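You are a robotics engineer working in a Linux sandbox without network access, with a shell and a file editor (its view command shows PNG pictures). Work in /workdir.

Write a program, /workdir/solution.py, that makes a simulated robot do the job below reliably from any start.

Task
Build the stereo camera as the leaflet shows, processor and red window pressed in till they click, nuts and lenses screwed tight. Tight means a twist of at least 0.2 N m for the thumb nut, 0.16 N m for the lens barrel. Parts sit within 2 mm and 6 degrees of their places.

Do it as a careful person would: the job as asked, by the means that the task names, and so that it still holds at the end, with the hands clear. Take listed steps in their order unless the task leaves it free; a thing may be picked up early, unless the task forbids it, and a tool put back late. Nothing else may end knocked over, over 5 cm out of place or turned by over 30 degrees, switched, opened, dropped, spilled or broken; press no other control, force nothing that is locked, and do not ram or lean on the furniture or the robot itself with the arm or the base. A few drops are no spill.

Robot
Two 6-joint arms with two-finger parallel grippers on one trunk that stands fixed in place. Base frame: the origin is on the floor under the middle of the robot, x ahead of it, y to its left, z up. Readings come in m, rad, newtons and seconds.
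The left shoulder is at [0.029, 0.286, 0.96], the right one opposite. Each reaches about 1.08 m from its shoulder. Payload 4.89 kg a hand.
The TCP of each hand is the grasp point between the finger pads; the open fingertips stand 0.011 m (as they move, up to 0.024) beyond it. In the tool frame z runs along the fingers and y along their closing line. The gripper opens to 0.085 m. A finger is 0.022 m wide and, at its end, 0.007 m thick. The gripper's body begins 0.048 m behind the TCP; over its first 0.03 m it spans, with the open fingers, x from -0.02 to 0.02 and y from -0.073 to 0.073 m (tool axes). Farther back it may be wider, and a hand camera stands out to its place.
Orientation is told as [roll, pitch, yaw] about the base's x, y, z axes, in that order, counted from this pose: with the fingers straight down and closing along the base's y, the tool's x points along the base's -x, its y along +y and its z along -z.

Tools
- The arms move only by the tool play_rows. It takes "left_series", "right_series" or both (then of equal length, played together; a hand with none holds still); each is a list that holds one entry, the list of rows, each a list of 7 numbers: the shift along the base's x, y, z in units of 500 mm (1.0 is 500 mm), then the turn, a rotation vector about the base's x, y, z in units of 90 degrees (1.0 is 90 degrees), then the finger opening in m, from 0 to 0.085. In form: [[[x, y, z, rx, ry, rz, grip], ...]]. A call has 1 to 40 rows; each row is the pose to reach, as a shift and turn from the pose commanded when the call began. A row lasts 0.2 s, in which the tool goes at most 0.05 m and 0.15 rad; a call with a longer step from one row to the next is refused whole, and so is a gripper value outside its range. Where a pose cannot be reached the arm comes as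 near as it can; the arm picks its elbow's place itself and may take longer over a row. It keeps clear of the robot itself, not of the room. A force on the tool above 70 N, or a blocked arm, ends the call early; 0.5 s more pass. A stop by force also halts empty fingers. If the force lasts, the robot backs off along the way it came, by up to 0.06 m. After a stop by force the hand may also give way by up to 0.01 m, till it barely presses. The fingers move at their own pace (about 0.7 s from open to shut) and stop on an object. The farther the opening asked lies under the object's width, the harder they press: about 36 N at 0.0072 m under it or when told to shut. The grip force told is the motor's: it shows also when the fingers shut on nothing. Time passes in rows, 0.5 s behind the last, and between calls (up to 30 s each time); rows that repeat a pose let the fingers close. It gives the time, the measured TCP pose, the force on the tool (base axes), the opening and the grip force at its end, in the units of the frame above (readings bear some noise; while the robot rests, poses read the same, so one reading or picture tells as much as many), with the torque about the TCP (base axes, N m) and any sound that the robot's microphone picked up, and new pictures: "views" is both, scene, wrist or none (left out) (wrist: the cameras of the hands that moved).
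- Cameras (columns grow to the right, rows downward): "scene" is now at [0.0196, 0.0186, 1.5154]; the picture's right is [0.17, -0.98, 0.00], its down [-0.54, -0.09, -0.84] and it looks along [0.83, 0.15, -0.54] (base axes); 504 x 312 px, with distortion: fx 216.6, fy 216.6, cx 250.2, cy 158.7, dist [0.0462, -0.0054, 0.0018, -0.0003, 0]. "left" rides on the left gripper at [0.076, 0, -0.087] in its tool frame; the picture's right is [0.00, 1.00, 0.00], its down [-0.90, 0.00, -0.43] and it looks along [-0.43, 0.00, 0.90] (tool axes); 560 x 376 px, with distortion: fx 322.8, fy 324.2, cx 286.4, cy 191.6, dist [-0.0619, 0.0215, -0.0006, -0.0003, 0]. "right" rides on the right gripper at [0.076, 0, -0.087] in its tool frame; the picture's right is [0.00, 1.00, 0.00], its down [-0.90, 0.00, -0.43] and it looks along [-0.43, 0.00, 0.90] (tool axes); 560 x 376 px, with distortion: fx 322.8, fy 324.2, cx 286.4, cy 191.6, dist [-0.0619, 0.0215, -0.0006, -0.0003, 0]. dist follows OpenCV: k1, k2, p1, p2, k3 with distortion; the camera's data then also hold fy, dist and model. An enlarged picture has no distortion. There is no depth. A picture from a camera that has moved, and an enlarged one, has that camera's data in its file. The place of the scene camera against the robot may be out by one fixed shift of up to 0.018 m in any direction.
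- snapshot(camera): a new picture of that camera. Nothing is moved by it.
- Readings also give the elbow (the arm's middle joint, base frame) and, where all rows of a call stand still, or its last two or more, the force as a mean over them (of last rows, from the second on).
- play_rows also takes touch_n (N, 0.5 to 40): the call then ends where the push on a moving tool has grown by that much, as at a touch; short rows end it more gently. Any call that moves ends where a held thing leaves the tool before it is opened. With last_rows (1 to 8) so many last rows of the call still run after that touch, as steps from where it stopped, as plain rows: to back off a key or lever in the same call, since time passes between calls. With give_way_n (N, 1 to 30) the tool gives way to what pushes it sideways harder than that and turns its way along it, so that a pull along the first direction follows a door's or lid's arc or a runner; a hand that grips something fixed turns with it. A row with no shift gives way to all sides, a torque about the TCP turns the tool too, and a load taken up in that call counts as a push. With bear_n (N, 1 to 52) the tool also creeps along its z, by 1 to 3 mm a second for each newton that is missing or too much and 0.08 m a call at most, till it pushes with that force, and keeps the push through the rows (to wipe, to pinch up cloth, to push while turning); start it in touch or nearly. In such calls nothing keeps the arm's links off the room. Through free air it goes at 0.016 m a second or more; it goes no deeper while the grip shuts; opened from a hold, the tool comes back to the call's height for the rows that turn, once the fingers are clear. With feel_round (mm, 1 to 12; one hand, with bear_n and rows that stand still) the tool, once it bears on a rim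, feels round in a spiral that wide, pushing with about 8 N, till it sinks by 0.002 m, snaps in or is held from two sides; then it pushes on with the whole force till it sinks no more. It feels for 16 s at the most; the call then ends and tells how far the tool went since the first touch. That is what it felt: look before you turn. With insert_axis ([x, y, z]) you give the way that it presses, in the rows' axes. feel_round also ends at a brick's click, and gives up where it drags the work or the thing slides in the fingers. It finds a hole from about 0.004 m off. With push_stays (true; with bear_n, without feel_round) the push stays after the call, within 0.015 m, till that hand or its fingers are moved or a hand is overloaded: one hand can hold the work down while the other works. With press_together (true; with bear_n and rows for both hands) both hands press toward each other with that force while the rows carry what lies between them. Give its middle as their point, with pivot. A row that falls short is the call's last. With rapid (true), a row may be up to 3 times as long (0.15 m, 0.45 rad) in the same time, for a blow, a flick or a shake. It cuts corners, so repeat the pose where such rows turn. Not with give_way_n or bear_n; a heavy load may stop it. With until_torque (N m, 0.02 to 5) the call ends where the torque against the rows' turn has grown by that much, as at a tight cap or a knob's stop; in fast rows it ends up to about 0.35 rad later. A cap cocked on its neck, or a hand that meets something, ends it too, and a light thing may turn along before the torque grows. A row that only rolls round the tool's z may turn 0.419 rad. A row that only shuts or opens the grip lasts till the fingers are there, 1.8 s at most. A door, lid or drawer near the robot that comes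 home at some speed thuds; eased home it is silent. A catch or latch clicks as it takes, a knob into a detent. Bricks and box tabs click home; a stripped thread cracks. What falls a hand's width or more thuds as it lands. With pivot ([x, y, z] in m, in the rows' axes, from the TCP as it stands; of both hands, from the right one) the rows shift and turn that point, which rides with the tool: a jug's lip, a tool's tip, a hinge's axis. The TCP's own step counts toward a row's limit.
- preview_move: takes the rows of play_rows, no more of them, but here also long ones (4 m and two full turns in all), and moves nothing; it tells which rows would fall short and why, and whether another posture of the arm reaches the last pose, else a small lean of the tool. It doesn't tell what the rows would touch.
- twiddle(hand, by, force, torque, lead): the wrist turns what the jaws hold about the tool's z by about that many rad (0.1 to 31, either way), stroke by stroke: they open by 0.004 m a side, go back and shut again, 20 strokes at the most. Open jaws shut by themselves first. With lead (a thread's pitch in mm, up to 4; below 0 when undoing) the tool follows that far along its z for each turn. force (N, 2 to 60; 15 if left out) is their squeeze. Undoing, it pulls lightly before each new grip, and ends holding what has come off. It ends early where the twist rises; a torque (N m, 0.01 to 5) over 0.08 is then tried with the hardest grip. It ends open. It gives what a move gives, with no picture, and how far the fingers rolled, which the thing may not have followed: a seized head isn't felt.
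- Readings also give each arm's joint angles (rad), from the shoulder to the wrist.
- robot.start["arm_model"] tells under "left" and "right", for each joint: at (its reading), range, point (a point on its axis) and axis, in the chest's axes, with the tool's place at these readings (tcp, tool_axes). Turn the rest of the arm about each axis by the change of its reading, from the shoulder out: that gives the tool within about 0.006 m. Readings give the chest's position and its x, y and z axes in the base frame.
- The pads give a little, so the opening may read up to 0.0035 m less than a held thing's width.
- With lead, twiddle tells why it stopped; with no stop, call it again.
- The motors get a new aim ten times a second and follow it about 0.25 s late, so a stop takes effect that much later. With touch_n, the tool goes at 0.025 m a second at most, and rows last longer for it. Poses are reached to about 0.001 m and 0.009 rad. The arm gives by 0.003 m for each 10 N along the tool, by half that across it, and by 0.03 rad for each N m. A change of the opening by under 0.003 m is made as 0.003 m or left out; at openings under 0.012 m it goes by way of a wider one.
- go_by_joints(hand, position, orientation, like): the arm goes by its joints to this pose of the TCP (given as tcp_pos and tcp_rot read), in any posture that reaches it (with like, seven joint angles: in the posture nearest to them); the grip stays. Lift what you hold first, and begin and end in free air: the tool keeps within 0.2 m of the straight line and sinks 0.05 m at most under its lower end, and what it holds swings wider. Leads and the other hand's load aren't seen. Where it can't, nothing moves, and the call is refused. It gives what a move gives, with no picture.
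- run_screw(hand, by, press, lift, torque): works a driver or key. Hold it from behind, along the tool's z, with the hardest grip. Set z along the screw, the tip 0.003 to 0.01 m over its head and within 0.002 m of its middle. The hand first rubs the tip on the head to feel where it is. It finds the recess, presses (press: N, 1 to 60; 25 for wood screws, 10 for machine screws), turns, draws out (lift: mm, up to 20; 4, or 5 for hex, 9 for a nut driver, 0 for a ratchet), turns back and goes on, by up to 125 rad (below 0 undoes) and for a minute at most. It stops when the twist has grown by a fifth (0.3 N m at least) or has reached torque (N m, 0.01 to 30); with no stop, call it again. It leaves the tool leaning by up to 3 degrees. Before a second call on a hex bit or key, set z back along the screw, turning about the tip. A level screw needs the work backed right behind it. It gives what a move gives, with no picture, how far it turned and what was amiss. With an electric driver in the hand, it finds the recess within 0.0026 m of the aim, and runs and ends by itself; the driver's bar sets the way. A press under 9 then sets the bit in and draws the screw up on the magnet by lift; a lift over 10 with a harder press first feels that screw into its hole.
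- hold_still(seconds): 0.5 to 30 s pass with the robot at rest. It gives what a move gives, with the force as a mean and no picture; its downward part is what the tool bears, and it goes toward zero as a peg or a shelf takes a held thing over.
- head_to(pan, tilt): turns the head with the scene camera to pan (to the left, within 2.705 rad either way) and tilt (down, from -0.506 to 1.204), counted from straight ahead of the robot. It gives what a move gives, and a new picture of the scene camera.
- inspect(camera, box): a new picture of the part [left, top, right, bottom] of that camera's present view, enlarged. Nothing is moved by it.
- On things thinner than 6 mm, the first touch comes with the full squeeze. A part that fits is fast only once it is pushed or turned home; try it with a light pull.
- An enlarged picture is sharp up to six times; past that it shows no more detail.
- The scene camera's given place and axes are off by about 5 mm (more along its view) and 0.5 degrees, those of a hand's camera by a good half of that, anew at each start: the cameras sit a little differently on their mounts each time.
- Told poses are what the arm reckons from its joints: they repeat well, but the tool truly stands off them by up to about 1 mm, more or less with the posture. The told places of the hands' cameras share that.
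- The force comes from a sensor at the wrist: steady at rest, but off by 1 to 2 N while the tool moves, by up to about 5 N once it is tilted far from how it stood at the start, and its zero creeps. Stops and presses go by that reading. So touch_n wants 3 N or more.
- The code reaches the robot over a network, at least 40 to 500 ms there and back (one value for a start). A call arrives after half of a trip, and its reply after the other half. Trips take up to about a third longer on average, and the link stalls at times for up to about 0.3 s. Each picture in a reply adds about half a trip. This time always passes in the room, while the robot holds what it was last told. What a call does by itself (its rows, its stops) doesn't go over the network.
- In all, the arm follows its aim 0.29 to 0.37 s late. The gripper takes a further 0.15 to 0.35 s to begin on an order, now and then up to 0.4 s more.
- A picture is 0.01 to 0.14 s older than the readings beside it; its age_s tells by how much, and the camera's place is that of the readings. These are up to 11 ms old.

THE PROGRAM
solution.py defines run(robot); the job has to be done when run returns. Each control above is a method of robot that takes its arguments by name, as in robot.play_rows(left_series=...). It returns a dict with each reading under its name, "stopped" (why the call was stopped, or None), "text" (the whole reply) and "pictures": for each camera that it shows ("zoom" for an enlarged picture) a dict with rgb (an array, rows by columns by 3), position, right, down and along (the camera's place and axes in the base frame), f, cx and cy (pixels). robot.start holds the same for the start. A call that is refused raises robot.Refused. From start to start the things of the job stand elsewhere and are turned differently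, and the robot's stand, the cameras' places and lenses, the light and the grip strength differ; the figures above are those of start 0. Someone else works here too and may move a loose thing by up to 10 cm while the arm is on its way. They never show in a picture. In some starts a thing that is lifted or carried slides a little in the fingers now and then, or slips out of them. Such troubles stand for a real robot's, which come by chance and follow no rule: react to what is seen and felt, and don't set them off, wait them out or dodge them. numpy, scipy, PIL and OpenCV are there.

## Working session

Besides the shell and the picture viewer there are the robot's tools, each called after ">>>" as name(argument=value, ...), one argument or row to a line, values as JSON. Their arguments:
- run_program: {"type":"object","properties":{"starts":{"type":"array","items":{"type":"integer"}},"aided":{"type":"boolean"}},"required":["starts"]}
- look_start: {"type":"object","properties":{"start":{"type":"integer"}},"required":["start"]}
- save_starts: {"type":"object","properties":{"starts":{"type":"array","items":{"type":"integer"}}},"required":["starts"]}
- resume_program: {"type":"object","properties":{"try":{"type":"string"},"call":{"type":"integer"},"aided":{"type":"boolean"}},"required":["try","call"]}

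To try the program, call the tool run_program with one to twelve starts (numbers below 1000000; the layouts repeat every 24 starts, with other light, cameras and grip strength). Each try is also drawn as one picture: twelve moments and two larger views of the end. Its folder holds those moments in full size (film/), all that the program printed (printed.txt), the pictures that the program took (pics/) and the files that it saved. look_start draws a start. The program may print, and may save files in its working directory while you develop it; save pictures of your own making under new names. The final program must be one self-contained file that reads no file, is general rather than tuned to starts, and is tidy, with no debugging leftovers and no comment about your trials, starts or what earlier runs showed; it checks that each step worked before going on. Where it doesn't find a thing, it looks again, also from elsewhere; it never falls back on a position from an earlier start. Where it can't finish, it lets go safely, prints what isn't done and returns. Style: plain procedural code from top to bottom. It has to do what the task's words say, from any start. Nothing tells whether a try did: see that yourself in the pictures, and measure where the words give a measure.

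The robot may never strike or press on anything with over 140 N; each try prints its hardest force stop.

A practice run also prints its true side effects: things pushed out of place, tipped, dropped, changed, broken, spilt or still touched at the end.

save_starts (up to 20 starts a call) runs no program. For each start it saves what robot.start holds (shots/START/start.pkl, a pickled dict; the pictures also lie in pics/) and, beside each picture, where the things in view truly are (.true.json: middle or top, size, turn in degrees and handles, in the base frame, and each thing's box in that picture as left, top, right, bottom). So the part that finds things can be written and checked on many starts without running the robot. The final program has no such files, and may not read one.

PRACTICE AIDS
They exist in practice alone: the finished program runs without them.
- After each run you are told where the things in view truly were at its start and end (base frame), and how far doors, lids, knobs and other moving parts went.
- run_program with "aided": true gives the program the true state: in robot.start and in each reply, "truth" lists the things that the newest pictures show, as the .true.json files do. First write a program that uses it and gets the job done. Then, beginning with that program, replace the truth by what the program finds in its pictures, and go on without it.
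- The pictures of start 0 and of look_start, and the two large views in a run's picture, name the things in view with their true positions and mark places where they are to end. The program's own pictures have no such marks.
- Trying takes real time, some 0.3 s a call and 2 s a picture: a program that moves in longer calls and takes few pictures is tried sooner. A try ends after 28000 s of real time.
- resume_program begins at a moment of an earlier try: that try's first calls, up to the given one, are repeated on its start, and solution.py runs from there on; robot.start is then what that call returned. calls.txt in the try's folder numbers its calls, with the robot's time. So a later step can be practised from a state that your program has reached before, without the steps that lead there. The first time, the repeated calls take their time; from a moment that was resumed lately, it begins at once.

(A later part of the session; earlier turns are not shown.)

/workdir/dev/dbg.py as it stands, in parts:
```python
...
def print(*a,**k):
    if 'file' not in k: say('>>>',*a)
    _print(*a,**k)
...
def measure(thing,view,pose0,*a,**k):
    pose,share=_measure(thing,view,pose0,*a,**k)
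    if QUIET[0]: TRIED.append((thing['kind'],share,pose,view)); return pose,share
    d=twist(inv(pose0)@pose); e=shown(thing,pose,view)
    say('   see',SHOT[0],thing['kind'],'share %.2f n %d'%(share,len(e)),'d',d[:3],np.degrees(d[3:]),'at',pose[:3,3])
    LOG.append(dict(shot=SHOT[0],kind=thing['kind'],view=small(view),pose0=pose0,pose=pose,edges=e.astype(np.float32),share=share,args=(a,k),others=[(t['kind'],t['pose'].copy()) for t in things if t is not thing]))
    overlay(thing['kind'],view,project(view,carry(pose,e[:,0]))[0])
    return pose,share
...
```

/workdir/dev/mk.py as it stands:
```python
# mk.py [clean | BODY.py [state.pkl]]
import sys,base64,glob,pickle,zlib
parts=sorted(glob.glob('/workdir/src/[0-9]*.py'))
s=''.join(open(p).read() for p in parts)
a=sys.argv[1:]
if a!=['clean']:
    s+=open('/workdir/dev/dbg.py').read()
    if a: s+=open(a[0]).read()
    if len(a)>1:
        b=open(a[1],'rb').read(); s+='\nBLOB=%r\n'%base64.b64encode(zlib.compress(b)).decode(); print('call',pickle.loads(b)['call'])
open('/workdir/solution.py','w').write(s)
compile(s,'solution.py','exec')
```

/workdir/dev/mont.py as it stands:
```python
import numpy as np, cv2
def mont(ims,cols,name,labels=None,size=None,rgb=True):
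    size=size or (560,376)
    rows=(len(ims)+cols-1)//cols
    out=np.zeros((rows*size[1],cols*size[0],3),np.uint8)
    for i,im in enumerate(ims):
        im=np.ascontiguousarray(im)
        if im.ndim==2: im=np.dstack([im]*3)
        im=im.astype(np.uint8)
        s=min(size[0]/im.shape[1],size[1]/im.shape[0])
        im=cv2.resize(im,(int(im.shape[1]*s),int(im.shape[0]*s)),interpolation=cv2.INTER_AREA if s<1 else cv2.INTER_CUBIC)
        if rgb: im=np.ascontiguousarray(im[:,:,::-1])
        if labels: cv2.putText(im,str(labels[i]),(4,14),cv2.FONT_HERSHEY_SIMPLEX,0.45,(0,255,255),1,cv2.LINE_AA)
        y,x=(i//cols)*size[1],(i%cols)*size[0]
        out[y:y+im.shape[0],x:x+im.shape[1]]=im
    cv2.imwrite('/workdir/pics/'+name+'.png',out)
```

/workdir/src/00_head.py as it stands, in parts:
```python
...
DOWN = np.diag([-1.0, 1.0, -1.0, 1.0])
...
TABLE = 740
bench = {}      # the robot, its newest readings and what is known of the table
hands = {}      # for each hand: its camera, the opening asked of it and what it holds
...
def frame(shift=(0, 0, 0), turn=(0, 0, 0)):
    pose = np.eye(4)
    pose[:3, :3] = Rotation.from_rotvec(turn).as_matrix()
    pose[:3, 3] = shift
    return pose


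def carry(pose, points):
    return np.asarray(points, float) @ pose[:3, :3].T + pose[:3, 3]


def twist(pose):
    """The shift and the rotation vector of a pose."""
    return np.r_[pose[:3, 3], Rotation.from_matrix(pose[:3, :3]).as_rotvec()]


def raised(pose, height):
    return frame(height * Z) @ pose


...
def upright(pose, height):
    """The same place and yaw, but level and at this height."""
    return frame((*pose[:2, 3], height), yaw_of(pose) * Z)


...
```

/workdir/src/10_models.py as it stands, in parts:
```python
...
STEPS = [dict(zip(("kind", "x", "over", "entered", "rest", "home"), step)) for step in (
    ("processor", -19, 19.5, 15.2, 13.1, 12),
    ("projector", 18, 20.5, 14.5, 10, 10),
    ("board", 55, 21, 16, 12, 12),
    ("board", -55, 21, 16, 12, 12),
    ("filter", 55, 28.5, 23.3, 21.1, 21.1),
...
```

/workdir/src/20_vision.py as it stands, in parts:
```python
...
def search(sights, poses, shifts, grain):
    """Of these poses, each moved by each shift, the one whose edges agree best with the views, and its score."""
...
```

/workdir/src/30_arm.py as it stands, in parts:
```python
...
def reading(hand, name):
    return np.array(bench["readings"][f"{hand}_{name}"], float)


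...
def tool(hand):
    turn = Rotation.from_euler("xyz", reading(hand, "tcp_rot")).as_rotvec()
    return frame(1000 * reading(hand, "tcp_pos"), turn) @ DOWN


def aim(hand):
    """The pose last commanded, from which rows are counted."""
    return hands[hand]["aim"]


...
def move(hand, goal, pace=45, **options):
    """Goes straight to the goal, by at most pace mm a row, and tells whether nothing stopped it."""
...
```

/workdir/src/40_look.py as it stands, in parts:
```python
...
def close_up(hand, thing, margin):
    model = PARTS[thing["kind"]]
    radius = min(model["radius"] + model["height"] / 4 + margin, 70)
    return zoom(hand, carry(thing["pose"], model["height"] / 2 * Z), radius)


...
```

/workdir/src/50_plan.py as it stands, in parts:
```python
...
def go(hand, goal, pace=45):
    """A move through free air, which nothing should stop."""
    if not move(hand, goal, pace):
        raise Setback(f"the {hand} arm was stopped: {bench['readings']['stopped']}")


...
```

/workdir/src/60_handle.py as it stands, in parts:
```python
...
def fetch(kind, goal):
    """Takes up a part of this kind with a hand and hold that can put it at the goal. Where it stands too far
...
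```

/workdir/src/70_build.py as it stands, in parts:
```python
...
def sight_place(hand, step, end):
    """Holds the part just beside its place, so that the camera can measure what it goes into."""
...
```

View /workdir/runs/043_start58/film.png

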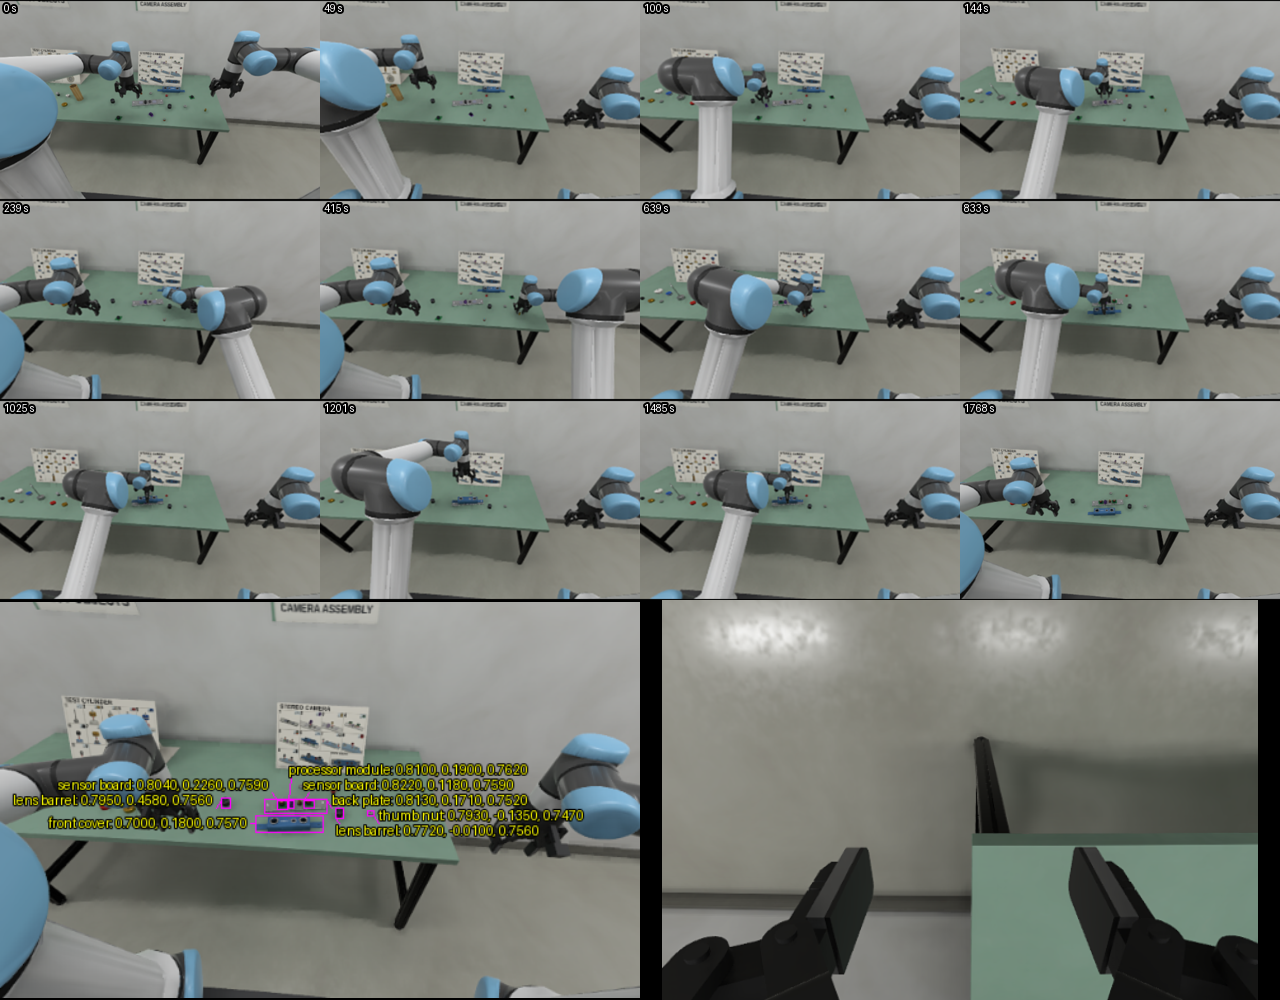

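```bash
cd /workdir && awk '/=== step 6/{p=1} p' runs/043_start58/trace.txt | grep -v "truth" | sed -E 's/row [0-9]+ \([a-z]+ hand\): the force on the tool changed by as much as was( a| as| ask)? */TOUCH /; s/array//g; s/  +/ /g' | cut -c1-200 | head -90
```

```text
[ 689 c360] === step 6 cover 0
[ 689 c360] pick ('right', 'cover', ([995.8 , -20.58]), 'lean 0.66', 'posture', ([14.73, 0.11, 1.48]))
[ 701 c365] see 92 cover share 0.87 n 390 d [-0.34 -0.11 0.08] [0.01 0.09 0.03] at [995.92 -20.92 740.08]
[ 708 c369] see 93 cover share 0.78 n 388 d [0.86 0.4 0.51] [-0.06 -0.07 0.04] at [995.5 -20.07 740.6 ]
[ 708 c369] set_down ('right', ([680., 140.]), '92')
[ 708 c369] route [[991, -52], [956, -212], [716, -212], [676, 108]]
[ 729 c375] right {'touch_n': 4} p [676. 107.8 775.2] F [-0.9 0.3 0.1] T [ 0.03 -0.06 -0.12] gap 58.4/25 TOUCH load [ 7.69 -138.22 0.48] roll 1.17
[ 729 c375] let_go p [676. 107.8 775.2] F [-0.9 0.3 0.1] T [ 0.03 -0.06 -0.12] gap 58.4/25 TOUCH load [ 7.69 -138.22 0.48]
[ 733 c377] pick ('left', 'cover', ([680.45, 139.46]), 'lean 0.00', 'posture', ([168.08, -0.23, 1.83]))
[ 745 c382] see 94 cover share 0.96 n 392 d [ 0.05 0.25 -0.04] [ 0.02 -0.16 0.01] at [680.2 139.49 739.96]
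[ 752 c386] see 95 cover share 0.91 n 253 d [-0.13 -0.13 0.01] [ 0.06 0.03 -0.08] at [680.33 139.37 739.97]
[ 761 c389] see 96 plate share 1.00 n 106 d [-0.45 0.31 0.17] [ 0.14 -0.06 0.78] at [815.43 171.69 740.17]
[ 761 c390] see 97 cover share 0.91 n 251 d [-0.25 -0.2 0.15] [-0.41 0.11 -0.12] at [743.43 113.32 792.42]
[ 768 c394] see 98 cover share 0.93 n 252 d [-0.2 -0.19 0.12] [-0.37 0.1 -0.12] at [814.78 171.03 777.79]
[ 772 c395] left {'touch_n': 4} p [815.3 171.5 789.8] F [-0.3 0.5 1.7] T [-0.14 -0.08 0.05] gap 54.5/25 TOUCH load [ 0. -0.04 23.7 ] roll -1.27
[ 775 c396] left {'bear_n': 5} p [815.4 171.4 789.7] F [-0.5 0.3 4.2] T [-0.04 -0.05 0.02] gap 54.5/24 load [ 0.09 0.04 23.6 ] roll -1.27
[ 780 c401] see 99 cover share 0.94 n 251 d [-0.15 -0.22 0.12] [-0.45 -0.06 -0.23] at [815.86 171.81 777.78]
[ 784 c402] left {'touch_n': 4} p [816. 170.4 789.8] F [-0.1 0.1 1.4] T [0.06 0.02 0.03] gap 54.5/24 TOUCH load [ 1.16 0.44 23.7 ] roll -1.27
[ 787 c403] left {'bear_n': 5} p [816.1 170.8 789.8] F [-0.6 -0.1 3.8] T [-0.04 0.01 0.05] gap 54.5/25 load [ 0.79 0.61 23.7 ] roll -1.27
[ 793 c408] see 100 cover share 0.94 n 251 d [-0.13 -0.2 0.11] [-0.43 -0.14 -0.31] at [815.48 172.49 778.08]
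[ 797 c409] left {'touch_n': 4} p [815.5 172.1 789.7] F [ 0.4 -0.1 1.3] T [-0.05 0.03 0.04] gap 54.5/24 TOUCH load [-0.65 0.27 23.6 ] roll -1.27
[ 800 c410] left {'bear_n': 5} p [815.7 172.1 789.7] F [-0.2 0.1 4.4] T [-0.04 0.05 0.1 ] gap 54.5/24 load [-0.62 0.47 23.6 ] roll -1.27
[ 806 c415] see 101 cover share 0.95 n 247 d [-0.11 -0.18 0.1 ] [-0.38 -0.18 -0.36] at [815.41 171.68 778.47]
[ 810 c416] left {'touch_n': 4} p [816.2 171.4 789.7] F [-0.3 -0.4 1.4] T [-0.02 -0.03 0.03] gap 54.0/25 TOUCH load [ 0.14 0.83 23.6 ] roll -1.27
[ 813 c417] left {'bear_n': 5} p [816.4 171.4 789.7] F [-1.1 -0.3 6. ] T [0.2 0.05 0.11] gap 54.0/25 load [ 0.23 1.07 23.6 ] roll -1.27
[ 818 c422] see 102 cover share 0.94 n 246 d [-0.13 -0.2 0.12] [-0.42 -0.21 -0.41] at [814.69 171.86 777.89]
[ 822 c423] left {'touch_n': 4} p [814.6 171.7 789.9] F [-0.1 -1.3 1.8] T [0.17 0. 0.05] gap 54.0/25 TOUCH load [-0.41 -0.69 23.8 ] roll -1.27
[ 825 c424] left {'bear_n': 5} p [814.8 171.6 789.9] F [-0.7 -0.8 4.8] T [0.26 0.03 0.14] gap 54.0/24 load [-0.27 -0.51 23.8 ] roll -1.27
[ 827 c425] >>> Setback: the front cover does not go into its place
[ 827 c425] take_stock 
[ 827 c425] set_down ('left', ([700., 180.]), '-80')
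[ 837 c429] left {'touch_n': 4} p [700. 179.6 766. ] F [ 0.4 -0.2 1.6] T [0.1 0.06 0.02] gap 54.0/25 TOUCH load [ -29.76 -111.91 0.21] roll -1.27
[ 837 c429] let_go p [700. 179.6 766. ] F [ 0.4 -0.2 1.6] T [0.1 0.06 0.02] gap 54.0/25 TOUCH load [ -29.76 -111.91 0.21]
[ 847 c435] see 103 plate share 1.00 n 201 d [ 0.04 -0.54 -0.03] [0.11 0.02 0.02] at [814.91 171.55 739.97]
[ 850 c436] look_around ('left', ([ 754.4, 171.9, 1000. ]))
[ 850 c437] === step 6 cover 0
[ 850 c437] pick ('left', 'cover', ([699.91, 179.86]), 'lean 0.00', 'posture', ([168.08, -0.16, -1.26]))
[ 855 c440] see 104 cover share 0.95 n 390 d [ 0.19 -0.12 -0.11] [-0.08 -0.13 -0.46] at [699.82 179.65 739.89]
[ 862 c444] see 105 cover share 0.98 n 251 d [-0.14 -0.42 0.09] [-0.07 0.04 -0.1 ] at [699.39 179.73 739.98]
[ 867 c447] see 106 plate share 1.00 n 88 d [-0.09 0.65 0.14] [ 0.12 -0.04 -0.09] at [815.53 171.77 740.14]
[ 867 c448] see 107 cover share 0.91 n 251 d [-0.14 -0.1 0.08] [-0.24 0.08 -0.04] at [744.53 113.24 792.16]
[ 874 c452] see 108 cover share 0.94 n 251 d [-0.08 -0.08 0.05] [-0.2 0.06 -0.03] at [815.41 172.05 778.24]
[ 878 c453] left {'touch_n': 4} p [816.2 171.8 790.4] F [ 0.4 -0.2 1.3] T [-0.05 0.04 0.04] gap 54.5/25 TOUCH load [ 0.09 0.41 23.94] roll -1.26
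[ 881 c454] left {'bear_n': 5} p [815.5 171.9 790.3] F [ 0.4 -0.1 4.3] T [0.1 0.08 0.01] gap 54.0/25 load [-0.13 -0.25 23.84] roll -1.26
[ 886 c459] see 109 cover share 0.94 n 248 d [-0.05 -0.09 0.05] [-0.21 -0.05 -0.12] at [815.6 171.32 778.44]
[ 891 c460] left {'touch_n': 4} p [816. 171.4 790.4] F [ 0.1 -0.3 1.1] T [-0.06 -0.01 0.01] gap 54.0/25 TOUCH load [ 0.45 0.14 23.94] roll -1.26
[ 893 c461] left {'bear_n': 5} p [816. 171.4 790.4] F [-0.3 -0.5 4.3] T [0.24 0. 0.02] gap 54.0/25 load [ 0.45 0.14 23.94] roll -1.26
[ 899 c466] see 110 cover share 0.94 n 248 d [-0.05 -0.07 0.05] [-0.15 -0.08 -0.2 ] at [815.12 172.12 777.44]
[ 903 c467] left {'touch_n': 4} p [815.3 172.4 790.3] F [ 0.6 -0.7 1.4] T [0.02 0.04 0.05] gap 54.0/24 TOUCH load [-0.69 -0.36 23.84] roll -1.27
[ 906 c468] left {'bear_n': 5} p [815.5 172.3 790.3] F [ 0.7 -0.2 3.4] T [-0.21 0.02 0.03] gap 54.0/25 load [-0.55 -0.18 23.84] roll -1.27
[ 912 c473] see 111 cover share 0.95 n 248 d [-0.05 -0.06 0.05] [-0.14 -0.11 -0.25] at [816.04 172.42 778.33]
[ 916 c474] left {'touch_n': 4} p [816.8 172.1 789.7] F [ 0.3 -0.6 0.6] T [0.11 0.04 0.02] gap 54.0/24 TOUCH load [-0.06 1.06 23.24] roll -1.26
[ 919 c475] left {'bear_n': 5} p [816.2 171.7 788.5] F [ 0.9 -0.9 4. ] T [0.34 0.11 0.13] gap 54.0/24 load [-0.02 0.45 22.04] roll -1.26
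[ 924 c480] see 112 cover share 0.93 n 246 d [-0.13 -0.03 0.06] [-0.02 0.37 -0.31] at [814.65 171.85 777.74]
[ 928 c481] left {'touch_n': 4} p [815.5 171.8 790.4] F [-0.1 0.2 1.4] T [-0.13 -0.04 0.02] gap 54.0/24 TOUCH load [ 0.1 -0.28 23.94] roll -1.26
[ 931 c482] left {'bear_n': 5} p [815.6 171.8 790.4] F [-0.5 0.7 5.1] T [-0.04 -0.02 0.14] gap 54.0/24 load [ 0.17 -0.15 23.94] roll -1.26
[ 933 c483] >>> Setback: the front cover does not go into its place
[ 933 c483] take_stock 
[ 933 c483] set_down ('left', ([700., 180.]), '-80')
[ 942 c487] left {'touch_n': 4} p [699.9 179.5 766.8] F [ 0.6 -0.2 2.9] T [-0.09 0.1 0.03] gap 54.0/25 TOUCH load [ -29.14 -112.18 0.59] roll -1.27
[ 942 c487] let_go p [699.9 179.5 766.8] F [ 0.6 -0.2 2.9] T [-0.09 0.1 0.03] gap 54.0/25 TOUCH load [ -29.14 -112.18 0.59]
[ 953 c493] see 113 plate share 1.00 n 201 d [ 0.11 -1.06 -0.01] [ 0.11 0.04 -0.1 ] at [814.51 171.46 739.99]
[ 956 c494] look_around ('left', ([ 755.1, 171.7, 1000.3]))
[ 956 c495] === step 6 cover 0
[ 956 c495] pick ('left', 'cover', ([699.88, 179.4 ]), 'lean 0.00', 'posture', ([168.08, -0.16, -1.25]))
[ 961 c498] see 114 cover share 0.95 n 390 d [-0.04 0.02 -0.2 ] [-0.08 -0.08 -0.38] at [699.89 179.44 739.8 ]
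[ 968 c502] see 115 cover share 0.97 n 241 d [0.16 0.44 0.35] [-0.07 -0.02 -0.14] at [700.35 179.35 740.14]
[ 973 c505] see 116 plate share 1.00 n 107 d [-0.16 0.48 0.19] [ 0.16 -0.05 0.01] at [814.95 171.7 740.19]
[ 973 c506] see 117 cover share 0.91 n 247 d [-0.21 -0.1 0.19] [-0.27 0.06 -0.04] at [743.15 112.64 792.83]
[ 980 c510] see 118 cover share 0.95 n 245 d [-0.18 -0.07 0.17] [-0.18 0.06 -0.04] at [814.79 171.71 777.81]
[ 984 c511] left {'touch_n': 4} p [815.6 172.4 789.6] F [ 1.1 -0.7 1.8] T [0.03 0.07 0.12] gap 54.5/25 TOUCH load [ 0.1 0.76 23.15] roll -1.26
[ 987 c512] left {'bear_n': 5} p [815.6 172.3 787.5] F [ 0.7 -1.4 3.7] T [0.33 0.07 0.14] gap 54.0/24 load [ 0.01 0.68 21.04] roll -1.26
[ 992 c517] see 119 cover share 0.97 n 240 d [-0.28 -0.04 0.15] [-0.01 0.6 -0.21] at [815.37 170.88 777.49]
[ 996 c518] left {'touch_n': 4} p [814.8 171.5 790.1] F [0.3 0.2 2.4] T [-0.13 -0.01 0.05] gap 54.0/24 TOUCH load [ 1.07 -0.26 23.66] roll -1.27
[ 999 c519] left {'bear_n': 5} p [814.9 171.8 789.9] F [0.3 0. 4.5] T [0.08 0.08 0.03] gap 54.0/25 load [ 0.79 -0.11 23.46] roll -1.27
[1005 c524] see 120 cover share 0.95 n 241 d [-0.21 -0.06 0.17] [-0.1 0.31 -0.35] at [814.3 173.12 778.41]
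[1009 c525] left {'touch_n': 4} p [814.8 173.6 790.2] F [-0.1 0.2 1.4] T [-0.09 -0.05 0.04] gap 54.0/24 TOUCH load [-1.05 0.08 23.76] roll -1.27
[1012 c526] left {'bear_n': 5} p [815.1 173.5 790.1] F [-0.7 0.1 4.9] T [-0.12 -0.04 -0.04] gap 54.0/25 load [-0.89 0.41 23.66] roll -1.27
[1018 c531] see 121 cover share 0.97 n 240 d [-0.19 -0.05 0.16] [-0.09 0.22 -0.42] at [816.08 171.89 778.41]
[1022 c532] left {'touch_n': 4} p [815.3 172.6 790.1] F [ 0.4 -0.3 2.2] T [-0.03 0.05 0.03] gap 54.0/24 TOUCH load [ 0.03 0.38 23.66] roll -1.27
[1025 c533] left {'bear_n': 5} p [815.4 172.5 790. ] F [ 0.7 -0.4 4.1] T [ 0.04 0.06 -0.03] gap 54.0/24 load [ 0.14 0.51 23.55] roll -1.27
[1030 c538] see 122 cover share 0.95 n 240 d [-0.18 -0.04 0.16] [-0.09 0.24 -0.46] at [814.34 171.79 777.41]
[1034 c539] left {'touch_n': 4} p [814.6 172.3 790.1] F [-0.2 -0.9 1.7] T [-0.12 -0.06 0.01] gap 54.0/25 TOUCH load [ 0.19 -0.36 23.66] roll -1.27
[1037 c540] left {'bear_n': 5} p [814.7 172. 790. ] F [-0.5 -0.2 5.5] T [0.25 0.08 0.19] gap 54.0/25 load [ 0.53 -0.26 23.56] roll -1.27
[1039 c541] >>> Setback: the front cover does not go into its place
[1039 c541] take_stock 
[1039 c541] set_down ('left', ([700., 180.]), '-80')
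[1049 c545] left {'touch_n': 4} p [700.4 180.6 766.3] F [ 1.2 -0.7 1.4] T [0.1 0.14 0.02] gap 54.0/24 TOUCH load [ -29.18 -111.17 0.19] roll -1.28
[1049 c545] let_go p [700.4 180.6 766.3] F [ 1.2 -0.7 1.4] T [0.1 0.14 0.02] gap 54.0/24 TOUCH load [ -29.18 -111.17 0.19]
[1059 c551] see 123 plate share 1.00 n 201 d [ 0.2 -0.55 -0.02] [ 0.12 0.02 -0.15] at [814.45 171.41 739.98]
```

```bash
cd /workdir && cat dev/vs.py; python3 dev/vs.py 043_start58 95 96 97 98 103 106; grep -n "see .* plate" runs/043_start58/trace.txt | cut -c1-150; grep calibrate runs/043_start58/trace.txt
```

```text
import sys,glob,cv2
sys.path.insert(0,'/workdir/dev')
from mont import mont
d=sys.argv[1]; fs=sorted(glob.glob(f'/workdir/runs/{d}/v*.jpg'))
sel=sys.argv[2:]
if sel and sel[0].isdigit(): fs=[f for f in fs if str(int(f.split('/v')[-1][:3])) in sel]
elif sel: fs=[f for f in fs if any(s in f.split('/')[-1] for s in sel)]
cols=2 if len(fs)<=4 else 3 if len(fs)<=9 else 4
mont([cv2.imread(f) for f in fs],cols,'m1',[f.split('/')[-1] for f in fs],size={2:(750,500),3:(560,376),4:(450,300)}[cols],rgb=False)
43:[  91 c64]    see 18 plate share 0.96 n 348 d [ 0.02 -0.96  0.03] [ 0.12  0.03 -0.06] at [814.98 171.15 740.03]
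52:[ 116 c79]    see 22 plate share 1.00 n 251 d [-0.07  0.78  0.47] [ 0.01 -0.04  0.07] at [815.73 171.36 740.47]
57:[ 129 c89]    see 25 plate share 1.00 n 262 d [ 0.23 -0.17  0.26] [ 0.2  -0.03  0.  ] at [815.61 171.1  740.26]
63:[ 144 c98]    see 27 plate share 1.00 n 275 d [-0.15  0.22  0.14] [ 0.15 -0.05 -0.02] at [815.8  171.29 740.14]
76:[ 180 c116]    see 31 plate share 0.96 n 312 d [ 0.17 -0.68  0.02] [ 0.13  0.01 -0.1 ] at [815.16 170.99 740.02]
129:[ 457 c221]    see 52 plate share 1.00 n 135 d [-0.21  0.43  0.05] [ 0.31 -0.03  0.06] at [815.55 171.28 740.05]
135:[ 473 c231]    see 55 plate share 1.00 n 203 d [-0.03  0.02  0.12] [ 0.19 -0.06 -0.02] at [815.56 171.32 740.12]
143:[ 497 c244]    see 59 plate share 1.00 n 103 d [-0.08  0.17  0.07] [ 0.18 -0.05  0.02] at [815.71 171.43 740.07]
149:[ 512 c254]    see 62 plate share 1.00 n 120 d [-0.18 -0.12  0.14] [ 0.13  0.07 -0.13] at [815.56 171.59 740.14]
163:[ 571 c283]    see 68 plate share 0.99 n 109 d [ 0.45  0.01 -0.09] [ 0.17 -0.04  0.02] at [815.65 171.15 739.91]
170:[ 591 c293]    see 70 plate share 0.98 n 249 d [-0.08 -0.6  -0.02] [ 0.11 -0.    0.07] at [815.05 171.11 739.98]
177:[ 610 c305]    see 73 plate share 1.00 n 111 d [-0.09  0.67 -0.02] [ 0.18  0.03 -0.1 ] at [815.7  171.33 739.98]
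183:[ 625 c315]    see 76 plate share 0.99 n 105 d [-0.14 -0.17  0.1 ] [ 0.04  0.04 -0.03] at [815.51 171.43 740.1 ]
223:[ 761 c389]    see 96 plate share 1.00 n 106 d [-0.45  0.31  0.17] [ 0.14 -0.06  0.78] at [815.43 171.69 740.17]
245:[ 847 c435]    see 103 plate share 1.00 n 201 d [ 0.04 -0.54 -0.03] [0.11 0.02 0.02] at [814.91 171.55 739.97]
252:[ 867 c447]    see 106 plate share 1.00 n 88 d [-0.09  0.65  0.14] [ 0.12 -0.04 -0.09] at [815.53 171.77 740.14]
274:[ 953 c493]    see 113 plate share 1.00 n 201 d [ 0.11 -1.06 -0.01] [ 0.11  0.04 -0.1 ] at [814.51 171.46 739.99]
281:[ 973 c505]    see 116 plate share 1.00 n 107 d [-0.16  0.48  0.19] [ 0.16 -0.05  0.01] at [814.95 171.7  740.19]
303:[1059 c551]    see 123 plate share 1.00 n 201 d [ 0.2  -0.55 -0.02] [ 0.12  0.02 -0.15] at [814.45 171.41 739.98]
310:[1080 c563]    see 126 plate share 1.00 n 90 d [-0.03  0.42  0.18] [ 0.15 -0.07 -0.01] at [814.86 171.52 740.18]
321:[1120 c585]    see 130 plate share 1.00 n 200 d [ 0.16 -0.57  0.03] [ 0.12 -0.02 -0.27] at [814.33 171.25 740.03]
328:[1141 c597]    see 133 plate share 1.00 n 88 d [-0.36  0.16  0.12] [ 0.09 -0.01 -0.01] at [814.42 171.63 740.12]
343:[1180 c619]    see 138 plate share 0.55 n 201 d [ 0.58 -1.41 -0.02] [ 0.01  0.01 -0.16] at [813.14 170.81 739.98]
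344:[1180 c619]    see 139 plate share 0.55 n 201 d [ 0.58 -1.41 -0.02] [ 0.01  0.01 -0.16] at [813.14 170.81 739.98]
345:[1186 c621]    see 140 plate share 0.52 n 205 d [ 0.12 -0.39  0.  ] [ 0.02 -0.06 -0.2 ] at [814.06 171.44 740.  ]
346:[1186 c621]    see 141 plate share 0.52 n 205 d [ 0.12 -0.39  0.  ] [ 0.02 -0.06 -0.2 ] at [814.06 171.44 740.  ]
347:[1195 c623]    see 142 plate share 0.38 n 195 d [-0.07  0.07 -0.02] [-0.   -0.01  0.08] at [814.48 171.71 739.98]
348:[1195 c623]    see 143 plate share 0.38 n 195 d [-0.07  0.07 -0.02] [-0.   -0.01  0.08] at [814.48 171.71 739.98]
371:[1353 c668]    see 156 plate share 1.00 n 86 d [ 0.12 -0.72  0.1 ] [ 0.09 -0.01 -0.27] at [813.73 171.39 740.1 ]
393:[1440 c714]    see 163 plate share 1.00 n 201 d [-0.16 -0.58 -0.03] [ 0.11  0.03 -0.01] at [813.13 171.44 739.97]
400:[1460 c726]    see 166 plate share 1.00 n 87 d [-0.07  0.63  0.17] [ 0.14 -0.05  0.03] at [813.74 171.61 740.17]
415:[1500 c748]    see 171 plate share 0.50 n 201 d [ 0.08 -1.74 -0.03] [ 0.02  0.   -0.21] at [812.04 171.23 739.97]
416:[1500 c748]    see 172 plate share 0.50 n 201 d [ 0.08 -1.74 -0.03] [ 0.02  0.   -0.21] at [812.04 171.23 739.97]
417:[1506 c750]    see 173 plate share 0.53 n 204 d [ 0.4  -0.53 -0.01] [ 0.01 -0.06 -0.2 ] at [813.28 171.13 739.99]
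418:[1506 c750]    see 174 plate share 0.53 n 204 d [ 0.4  -0.53 -0.01] [ 0.01 -0.06 -0.2 ] at [813.28 171.13 739.99]
419:[1515 c752]    see 175 plate share 0.42 n 195 d [ 0.01 -0.29 -0.02] [-0.   -0.   -0.07] at [813.45 171.55 739.98]
420:[1515 c752]    see 176 plate share 0.42 n 195 d [ 0.01 -0.29 -0.02] [-0.   -0.   -0.07] at [813.45 171.55 739.98]
444:[1682 c798]    see 189 plate share 1.00 n 86 d [-0.07 -0.68  0.12] [ 0.1  -0.02 -0.25] at [813.06 171.57 740.12]
[   5 c4] calibrate left True [ 0.34 -1.88  3.98  6.13  6.59 -7.03]
[  11 c8] calibrate right True [-0.69  2.11 -2.97  1.65 -3.99  1.43]
```

View /workdir/pics/m1.png

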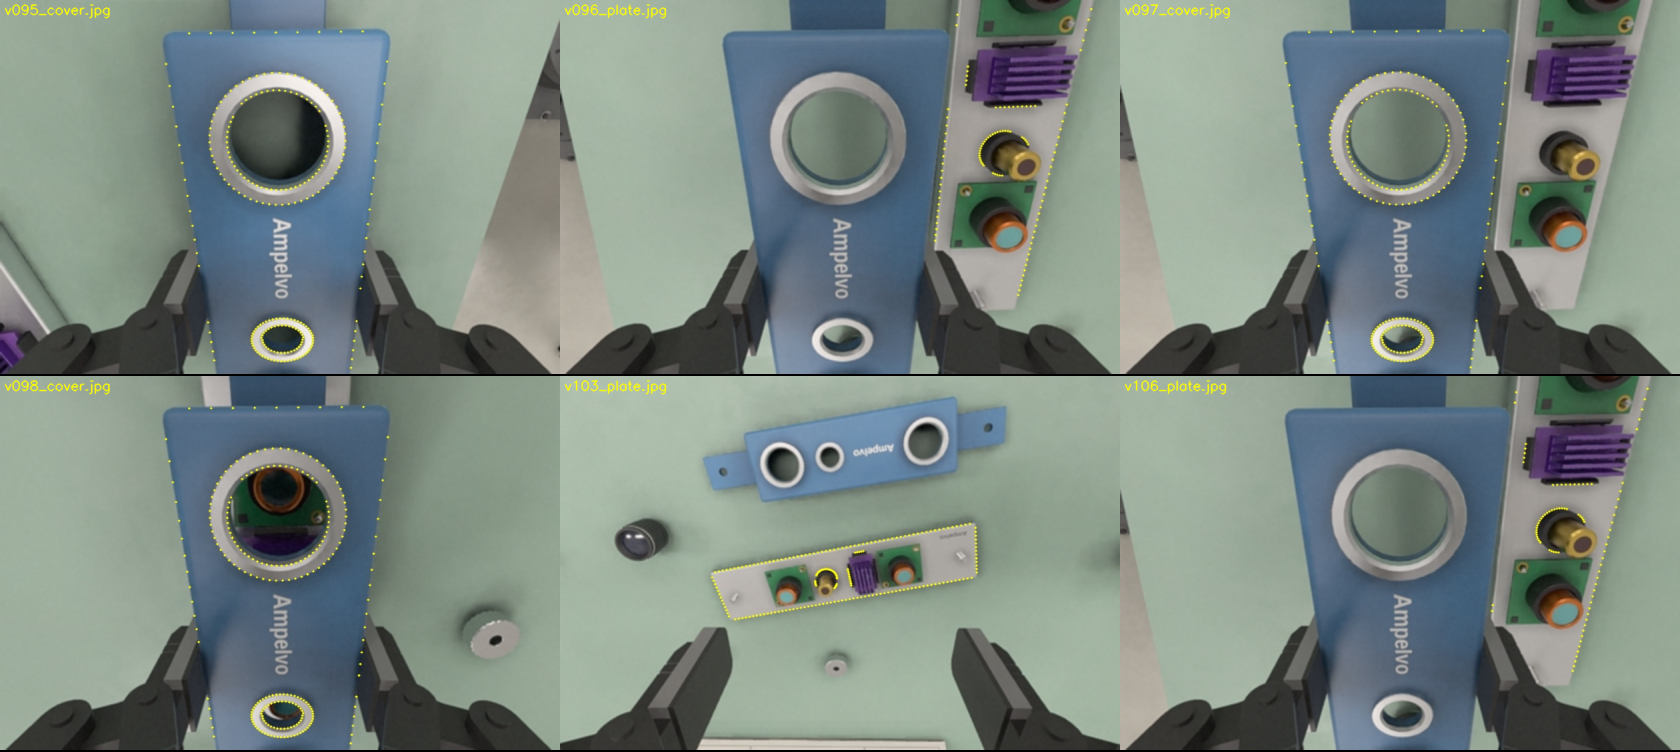

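```bash
cd /workdir && cat > dev/ins.py <<'E'
import glob,re,sys,collections
tot=collections.defaultdict(list)
for r in sorted(sum((glob.glob('runs/%s_*'%a) for a in sys.argv[1:]),[])):
    L=open(r+'/trace.txt').read().splitlines(); kind=None; out=[]; ev=[]
    for l in L:
        m=re.search(r'=== step \d+ (\w+)',l)
        if m: kind=m[1]; ev=[]
        if kind=='cover':
            m=re.search(r"\{'(touch_n|bear_n)': [45]\}.* T \[(.*?)\] gap ([\d.]+).*load \[(.*?)\]",l)
            if m:
                v=[float(x) for x in m[4].split()]
                if abs(v[0])<5 and abs(v[1])<5: out.append('%s%.0f'%(m[1][0],v[2])+('(%+.2f)'%float(m[2].split()[2]) if m[1][0]=='b' else ''))
            m=re.search(r"see \d+ cover share.* d \[.*?\] \[(.*?)\] at \[(.*?)\]",l)
            if m and 775<float(m[2].split()[2])<782: out.append('[%+.2f]'%float(m[1].split()[2]))
        else:
            m=re.search(r"\{'bear_n': 5\}.*load \[(.*?)\]",l)
            if m and kind: tot[kind].append((r[5:],round(float(m[1].split()[2]),1)))
    print(r[5:],' '.join(out)[:200])
for k,v in tot.items(): print(k,v)
E
python3 dev/ins.py 035 038 039 041 043
```

```text
035_start0 [-0.03] t22 b21(+0.02) [-0.06] t10
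035_start10 [-0.11] t10
035_start4 [-0.09] t9
035_start7 [+0.01] t10
038_start24 [-0.01] t10
038_start25 [+0.09] t10
038_start26 [-0.00]
038_start27 [+0.08] t10
038_start29 [-0.13]
038_start30 [+0.14] t22 b22(-0.02) [+0.16] t10
039_start28 [-0.07] t10
039_start31 [-0.06] t10
039_start32 [+0.07] t10
039_start33 [-0.14] t10
039_start34 [-0.17] t23 b23(-0.06) [-0.22] t24 b24(+0.02) [-0.26] t24 b23(-0.11) [-0.30] t23 b20(+0.12) [-0.56] [-0.06] t22 b10(-0.02)
039_start35 [+0.04]
041_start49 [+0.12] t10
041_start50 [-0.00] t10
041_start51 [+0.08] t9
041_start53 [-0.14] t10
041_start54 [+0.11] t10
041_start56 [+0.07] t10
041_start57 [-0.14] t22 b10(+0.20)
041_start59 [-0.02] t10
043_start48 [+0.00]
043_start52 [-0.12] t22 b20(+0.06) [-0.29] t10
043_start55 [-0.10] t10
043_start58 [-0.12] t24 b24(+0.02) [-0.23] t24 b24(+0.05) [-0.31] t24 b24(+0.10) [-0.36] t24 b24(+0.11) [-0.41] t24 b24(+0.14) [-0.03] t24 b24(+0.01) [-0.12] t24 b24(+0.02) [-0.20] t24 b24(+0.03) [-0.25] t23 b22(
043_start74 [-0.00] t10
043_start80 [+0.09] t10
projector [('035_start10', 9.7), ('038_start25', 9.4), ('039_start31', 9.3), ('041_start51', 10.2)]
board [('035_start4', 11.4), ('041_start50', 11.7), ('041_start56', 12.4)]
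filter [('043_start80', 20.6)]
```

```bash
cd /workdir && ls runs/043_start58/ | grep state_06; cat > dev/b_cov.py <<'E'
def err(hand,end,tag):
    thing=hands[hand]['load']
    pose,share=measure(thing,close_up(hand,thing,3),thing['pose'],2,0.03,tilt=0.01)
    a=twist(inv(end)@thing['pose']); b=twist(inv(end)@pose); c=twist(inv(aim(hand))@tool(hand))
    h=[carry(inv(end)@pose,[s*113,0,2])-[s*113,0,2] for s in (1,-1)]
    print(tag,'kept',a[:3],np.degrees(a[3:]),'seen',b[:3],np.degrees(b[3:]),'holes',h[0],h[1],'exec',c[:3],np.degrees(c[3:]),'F',reading(hand,'wrist_force'),reading(hand,'ft_torque'))
    return pose
def body(robot):
    step=STEPS[6]
    hand, end = fetch(step["kind"], bench["work"] @ frame((step["x"], 0, step["rest"])))
    thing, seat = hands[hand]["load"], inv(bench["work"]) @ end
    sight_place(hand, step, end)
    end=upright(bench['work']@seat,TABLE+10)
    for nudge in [(0,0,0),(0,0,0.3),(0,0,-0.3),(0,0,0.6),(0,0,-0.6),(0,0.7,0),(0,-0.7,0),(0.7,0,0),(-0.7,0,0)]:
        goal = upright(bench["work"] @ frame((*nudge[:2],0),np.radians(nudge[2])*Z) @ seat, TABLE + step["rest"]) @ inv(hands[hand]["in_hand"])
        goal = upright(goal @ DOWN, goal[2, 3]) @ DOWN
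        over = raised(goal, step["over"] - step["rest"])
        go(hand, raised(over, max(aim(hand)[2, 3] - over[2, 3], 3)), 18)
        move(hand, over, 4, touch_n=6)
        print('---',nudge); err(hand,end,'over')
        move(hand, raised(goal, -2), 1.2, touch_n=4)
        err(hand,end,'down')
        go(hand, raised(aim(hand), over[2, 3] + 3 - aim(hand)[2, 3]), 4)
E
python3 dev/mk.py dev/b_cov.py runs/043_start58/state_06_*.pkl
```

```text
state_06_c360.pkl
state_06_c437.pkl
state_06_c495.pkl
state_06_c553.pkl
state_06_c587.pkl
state_06_c658.pkl
state_06_c716.pkl
state_06_c788.pkl
call 360
```

>>> resume_program(
  try="043_start58",
  call=360,
  aided=true,
)

```text
start 58: the program ran to its end; ended at 862 s after 83 calls; force stops 0; side effects: sh cover is still touched; picture: runs/044_start58/film.png
truly, at the start (base frame, m): back plate middle [0.815, 0.171, 0.752], turned -79.0 degrees; sensor board middle [0.634, 0.364, 0.747], turned 169.0 degrees; filter cell middle [0.928, 0.246, 0.747], turned -26.0 degrees; sensor board middle [0.919, -0.203, 0.747], turned -161.0 degrees; filter cell middle [0.642, 0.025, 0.747], turned 67.0 degrees; dot projector middle [0.762, -0.289, 0.752], turned -68.0 degrees; front cover middle [0.996, -0.021, 0.757], turned 92.0 degrees; processor module middle [0.685, 0.128, 0.749], turned 140.0 degrees; thumb nut middle [0.932, 0.161, 0.747], turned -136.0 degrees; thumb nut middle [0.793, -0.135, 0.747], turned -124.0 degrees; lens barrel middle [0.795, 0.458, 0.756], turned -75.0 degrees; lens barrel middle [0.772, -0.01, 0.756], turned 162.0 degrees
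truly, at the end (base frame, m): back plate middle [0.815, 0.172, 0.752], turned -80.0 degrees; sensor board middle [0.825, 0.118, 0.759], turned 100.0 degrees; filter cell middle [0.805, 0.226, 0.768], turned -32.0 degrees; sensor board middle [0.805, 0.226, 0.759], turned 99.0 degrees; filter cell middle [0.825, 0.118, 0.768], turned 62.0 degrees; dot projector middle [0.818, 0.154, 0.762], turned -39.0 degrees; front cover middle [0.815, 0.172, 0.798], turned -80.0 degrees; processor module middle [0.812, 0.19, 0.762], turned 100.0 degrees; thumb nut middle [0.932, 0.161, 0.747], turned -136.0 degrees; thumb nut middle [0.793, -0.135, 0.747], turned -124.0 degrees; lens barrel middle [0.795, 0.458, 0.756], turned -75.0 degrees; lens barrel middle [0.772, -0.01, 0.756], turned 162.0 degrees; leaflet middle [1.162, 0.091, 0.873], turned -92.0 degrees
23 -0.28  0.31] seen [ 0.4  -0.12  0.35] [ 0.05 -0.09  0.11] holes [0.4  0.09 0.53] [ 0.4  -0.35  0.16] exec [-0.33 -0.07  0.  ] [-0.29 -0.12  0.29] F [ 0.7 -0.6  1.8] [0.06 0.08 0.02]
--- (0, 0, -0.6)
over kept [ 0.33  0.17 27.94] [ 0.23 -0.28 -0.55] seen [ 0.1   0.04 28.05] [ 0.01 -0.08 -0.74] holes [ 0.09 -1.43 28.22] [ 0.11  1.5  27.88] exec [-0.14  0.05  0.04] [-0.29 -0.11 -0.05] F [-0.3 -0.4 -0.3] [ 0.06 -0.05  0.02]
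down kept [ 0.07 -0.05 12.24] [ 0.35 -0.05 -0.38] seen [-0.21 -0.17 12.35] [ 0.19  0.47 -0.64] holes [-0.2  -1.44 11.43] [-0.18  1.08 13.27] exec [-0.03 -0.15  0.  ] [-0.4   0.12 -0.22] F [ 0.1 -0.3  0.8] [0.12 0.07 0.09]
--- (0, 0.7, 0)
over kept [ 0.24  0.91 27.94] [ 0.22 -0.45 -0.49] seen [-0.04  0.78 28.07] [ 0.02  0.06 -0.75] holes [-0.05 -0.69 27.95] [-0.03  2.25 28.18] exec [-0.02  0.07  0.04] [-0.29 -0.29  0.49] F [ 0.5 -0.1  0.6] [0.01 0.08 0.02]
down kept [ 0.07  0.55 11.64] [ 0.12  0.01 -0.15] seen [-0.21  0.43 11.75] [-0.03  0.58 -0.43] holes [-0.2  -0.41 10.61] [-0.18  1.27 12.89] exec [-0.06 -0.15  0.  ] [-0.17  0.17  0.15] F [-0.2 -0.7  0.6] [ 0.09 -0.01  0.04]
--- (0, -0.7, 0)
over kept [ 0.87 -0.62 28.34] [ 0.12  0.01 -0.15] seen [ 0.57 -0.75 28.47] [-0.06  0.58 -0.42] holes [ 0.58 -1.57 27.33] [ 0.6   0.08 29.61] exec [-0.61  0.02 -0.24] [-0.17  0.17  0.15] F [-0.3 -0.1  0.3] [ 0.   -0.03  0.02]
down kept [ 0.47 -0.52  0.14] [ 0.05 -0.62 -0.26] seen [ 0.21 -0.63  0.25] [-0.09 -0.08 -0.54] holes [ 0.2  -1.7   0.41] [0.21 0.44 0.1 ] exec [-0.13  0.11  0.  ] [-0.11 -0.46  0.26] F [-0.3 -0.3  3.3] [-0.14  0.    0.02]
--- (0.7, 0, 0)
over kept [ 0.33  0.41 28.04] [ 0.12 -0.17 -0.26] seen [ 0.03  0.29 28.18] [-0.07  0.39 -0.55] holes [ 0.03 -0.79 27.41] [ 0.05  1.38 28.95] exec [ 0.31  0.25 -0.03] [-0.17 -0.    0.26] F [ 0.  -0.4  0.4] [0.05 0.   0.03]
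down kept [ 0.98  0.14 -0.16] [-0.06 -0.56 -0.26] seen [ 0.73  0.03 -0.04] [-0.2  -0.07 -0.58] holes [ 0.72 -1.1   0.09] [ 0.73  1.17 -0.18] exec [-0.02  0.12  0.  ] [ 0.   -0.4   0.26] F [ 0.1 -0.5  1.4] [0.03 0.07 0.01]
--- (-0.7, 0, 0)
over kept [-0.08  0.49 28.24] [ 0.05 -0.57 -0.26] seen [-0.37  0.37 28.36] [-0.16 -0.05 -0.57] holes [-0.37 -0.75 28.46] [-0.36  1.49 28.27] exec [-0.25  0.33 -0.17] [-0.11 -0.4   0.26] F [ 0.6 -0.5  0.4] [0.06 0.09 0.03]
down kept [-0.13  0.2  -0.06] [ 0.05 -0.57 -0.26] seen [-0.39  0.08  0.06] [-0.11 -0.08 -0.59] holes [-0.39 -1.07  0.21] [-0.38  1.24 -0.1 ] exec [-0.21  0.12  0.  ] [-0.11 -0.4   0.26] F [-0.2 -0.3  1.1] [-0.06 -0.01  0.03]
```

```bash
cd /workdir && cat runs/044_start58/printed.txt | sed -E 's/  +/ /g' | head -16
```

```text
--- (0, 0, 0)
over kept [-0.1 0.1 27.84] [ 0.34 -0.28 -0.55] seen [-0.3 -0.04 27.95] [ 0.1 -0.17 -0.66] holes [-0.31 -1.35 28.29] [-0.3 1.25 27.61] exec [ 0.16 -0.04 0.11] [-0.4 -0.12 0.55] F [ 0.5 -1. 0.5] [0.15 0.09 0.03]
down kept [-0.04 -0.12 13.44] [ 0.34 -0.28 -0.38] seen [-0.21 -0.25 13.52] [ 0.14 -0.18 -0.51] holes [-0.22 -1.26 13.89] [-0.21 0.74 13.16] exec [ 0.12 -0.19 0. ] [-0.4 -0.12 0.38] F [ 0.2 -0.5 0.9] [0.08 0. 0.12]
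--- (0, 0, 0.3)
over kept [-0.11 0.14 28.64] [ 0.23 -0.22 -0.09] seen [-0.3 0.01 28.74] [ 0.03 -0.12 -0.22] holes [-0.31 -0.43 28.99] [-0.31 0.45 28.5 ] exec [ 0.15 0.02 -0.45] [-0.29 -0.06 0.39] F [ 0.5 -0.4 0.6] [0.05 0.08 0.02]
down kept [ 0.1 -0.21 0.24] [ 0.23 -0.17 -0.09] seen [-0.08 -0.35 0.34] [ 0.03 -0.01 -0.24] holes [-0.08 -0.83 0.36] [-0.08 0.14 0.32] exec [-0.02 -0.22 0. ] [-0.29 -0. 0.39] F [0.2 0. 1.4] [0.02 0.05 0.04]
--- (0, 0, -0.3)
over kept [-0.26 -0.23 28.24] [ 0.23 -0.28 -0.55] seen [-0.47 -0.37 28.34] [-0.01 -0.12 -0.7 ] holes [-0.48 -1.75 28.57] [-0.46 1.02 28.12] exec [ 0.27 -0.24 -0.17] [-0.29 -0.12 0.25] F [ 0.5 -0.3 0.4] [0.02 0.08 0.03]
down kept [-0.1 0.07 12.54] [ 0.29 -0.28 -0.43] seen [-0.29 -0.07 12.63] [ 0.08 -0.13 -0.61] holes [-0.3 -1.27 12.87] [-0.28 1.13 12.38] exec [ 0.16 -0.04 0. ] [-0.34 -0.11 0.13] F [ 0.2 -0.2 -0.1] [0.03 0.07 0.03]
--- (0, 0, 0.6)
over kept [ 0.74 0.19 28.44] [ 0.23 -0.28 0.42] seen [ 0.53 0.05 28.54] [ 0.02 -0.11 0.25] holes [ 0.53 0.54 28.77] [ 0.53 -0.44 28.32] exec [-0.43 0.06 -0.31] [-0.29 -0.12 0.17] F [ 0.1 -0.3 0.4] [0.04 0.02 0.02]
down kept [0.6 0.01 0.24] [ 0.23 -0.28 0.31] seen [ 0.4 -0.12 0.35] [ 0.05 -0.09 0.11] holes [0.4 0.09 0.53] [ 0.4 -0.35 0.16] exec [-0.33 -0.07 0. ] [-0.29 -0.12 0.29] F [ 0.7 -0.6 1.8] [0.06 0.08 0.02]
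--- (0, 0, -0.6)
over kept [ 0.33 0.17 27.94] [ 0.23 -0.28 -0.55] seen [ 0.1 0.04 28.05] [ 0.01 -0.08 -0.74] holes [ 0.09 -1.43 28.22] [ 0.11 1.5 27.88] exec [-0.14 0.05 0.04] [-0.29 -0.11 -0.05] F [-0.3 -0.4 -0.3] [ 0.06 -0.05 0.02]
down kept [ 0.07 -0.05 12.24] [ 0.35 -0.05 -0.38] seen [-0.21 -0.17 12.35] [ 0.19 0.47 -0.64] holes [-0.2 -1.44 11.43] [-0.18 1.08 13.27] exec [-0.03 -0.15 0. ] [-0.4 0.12 -0.22] F [ 0.1 -0.3 0.8] [0.12 0.07 0.09]
--- (0, 0.7, 0)
```

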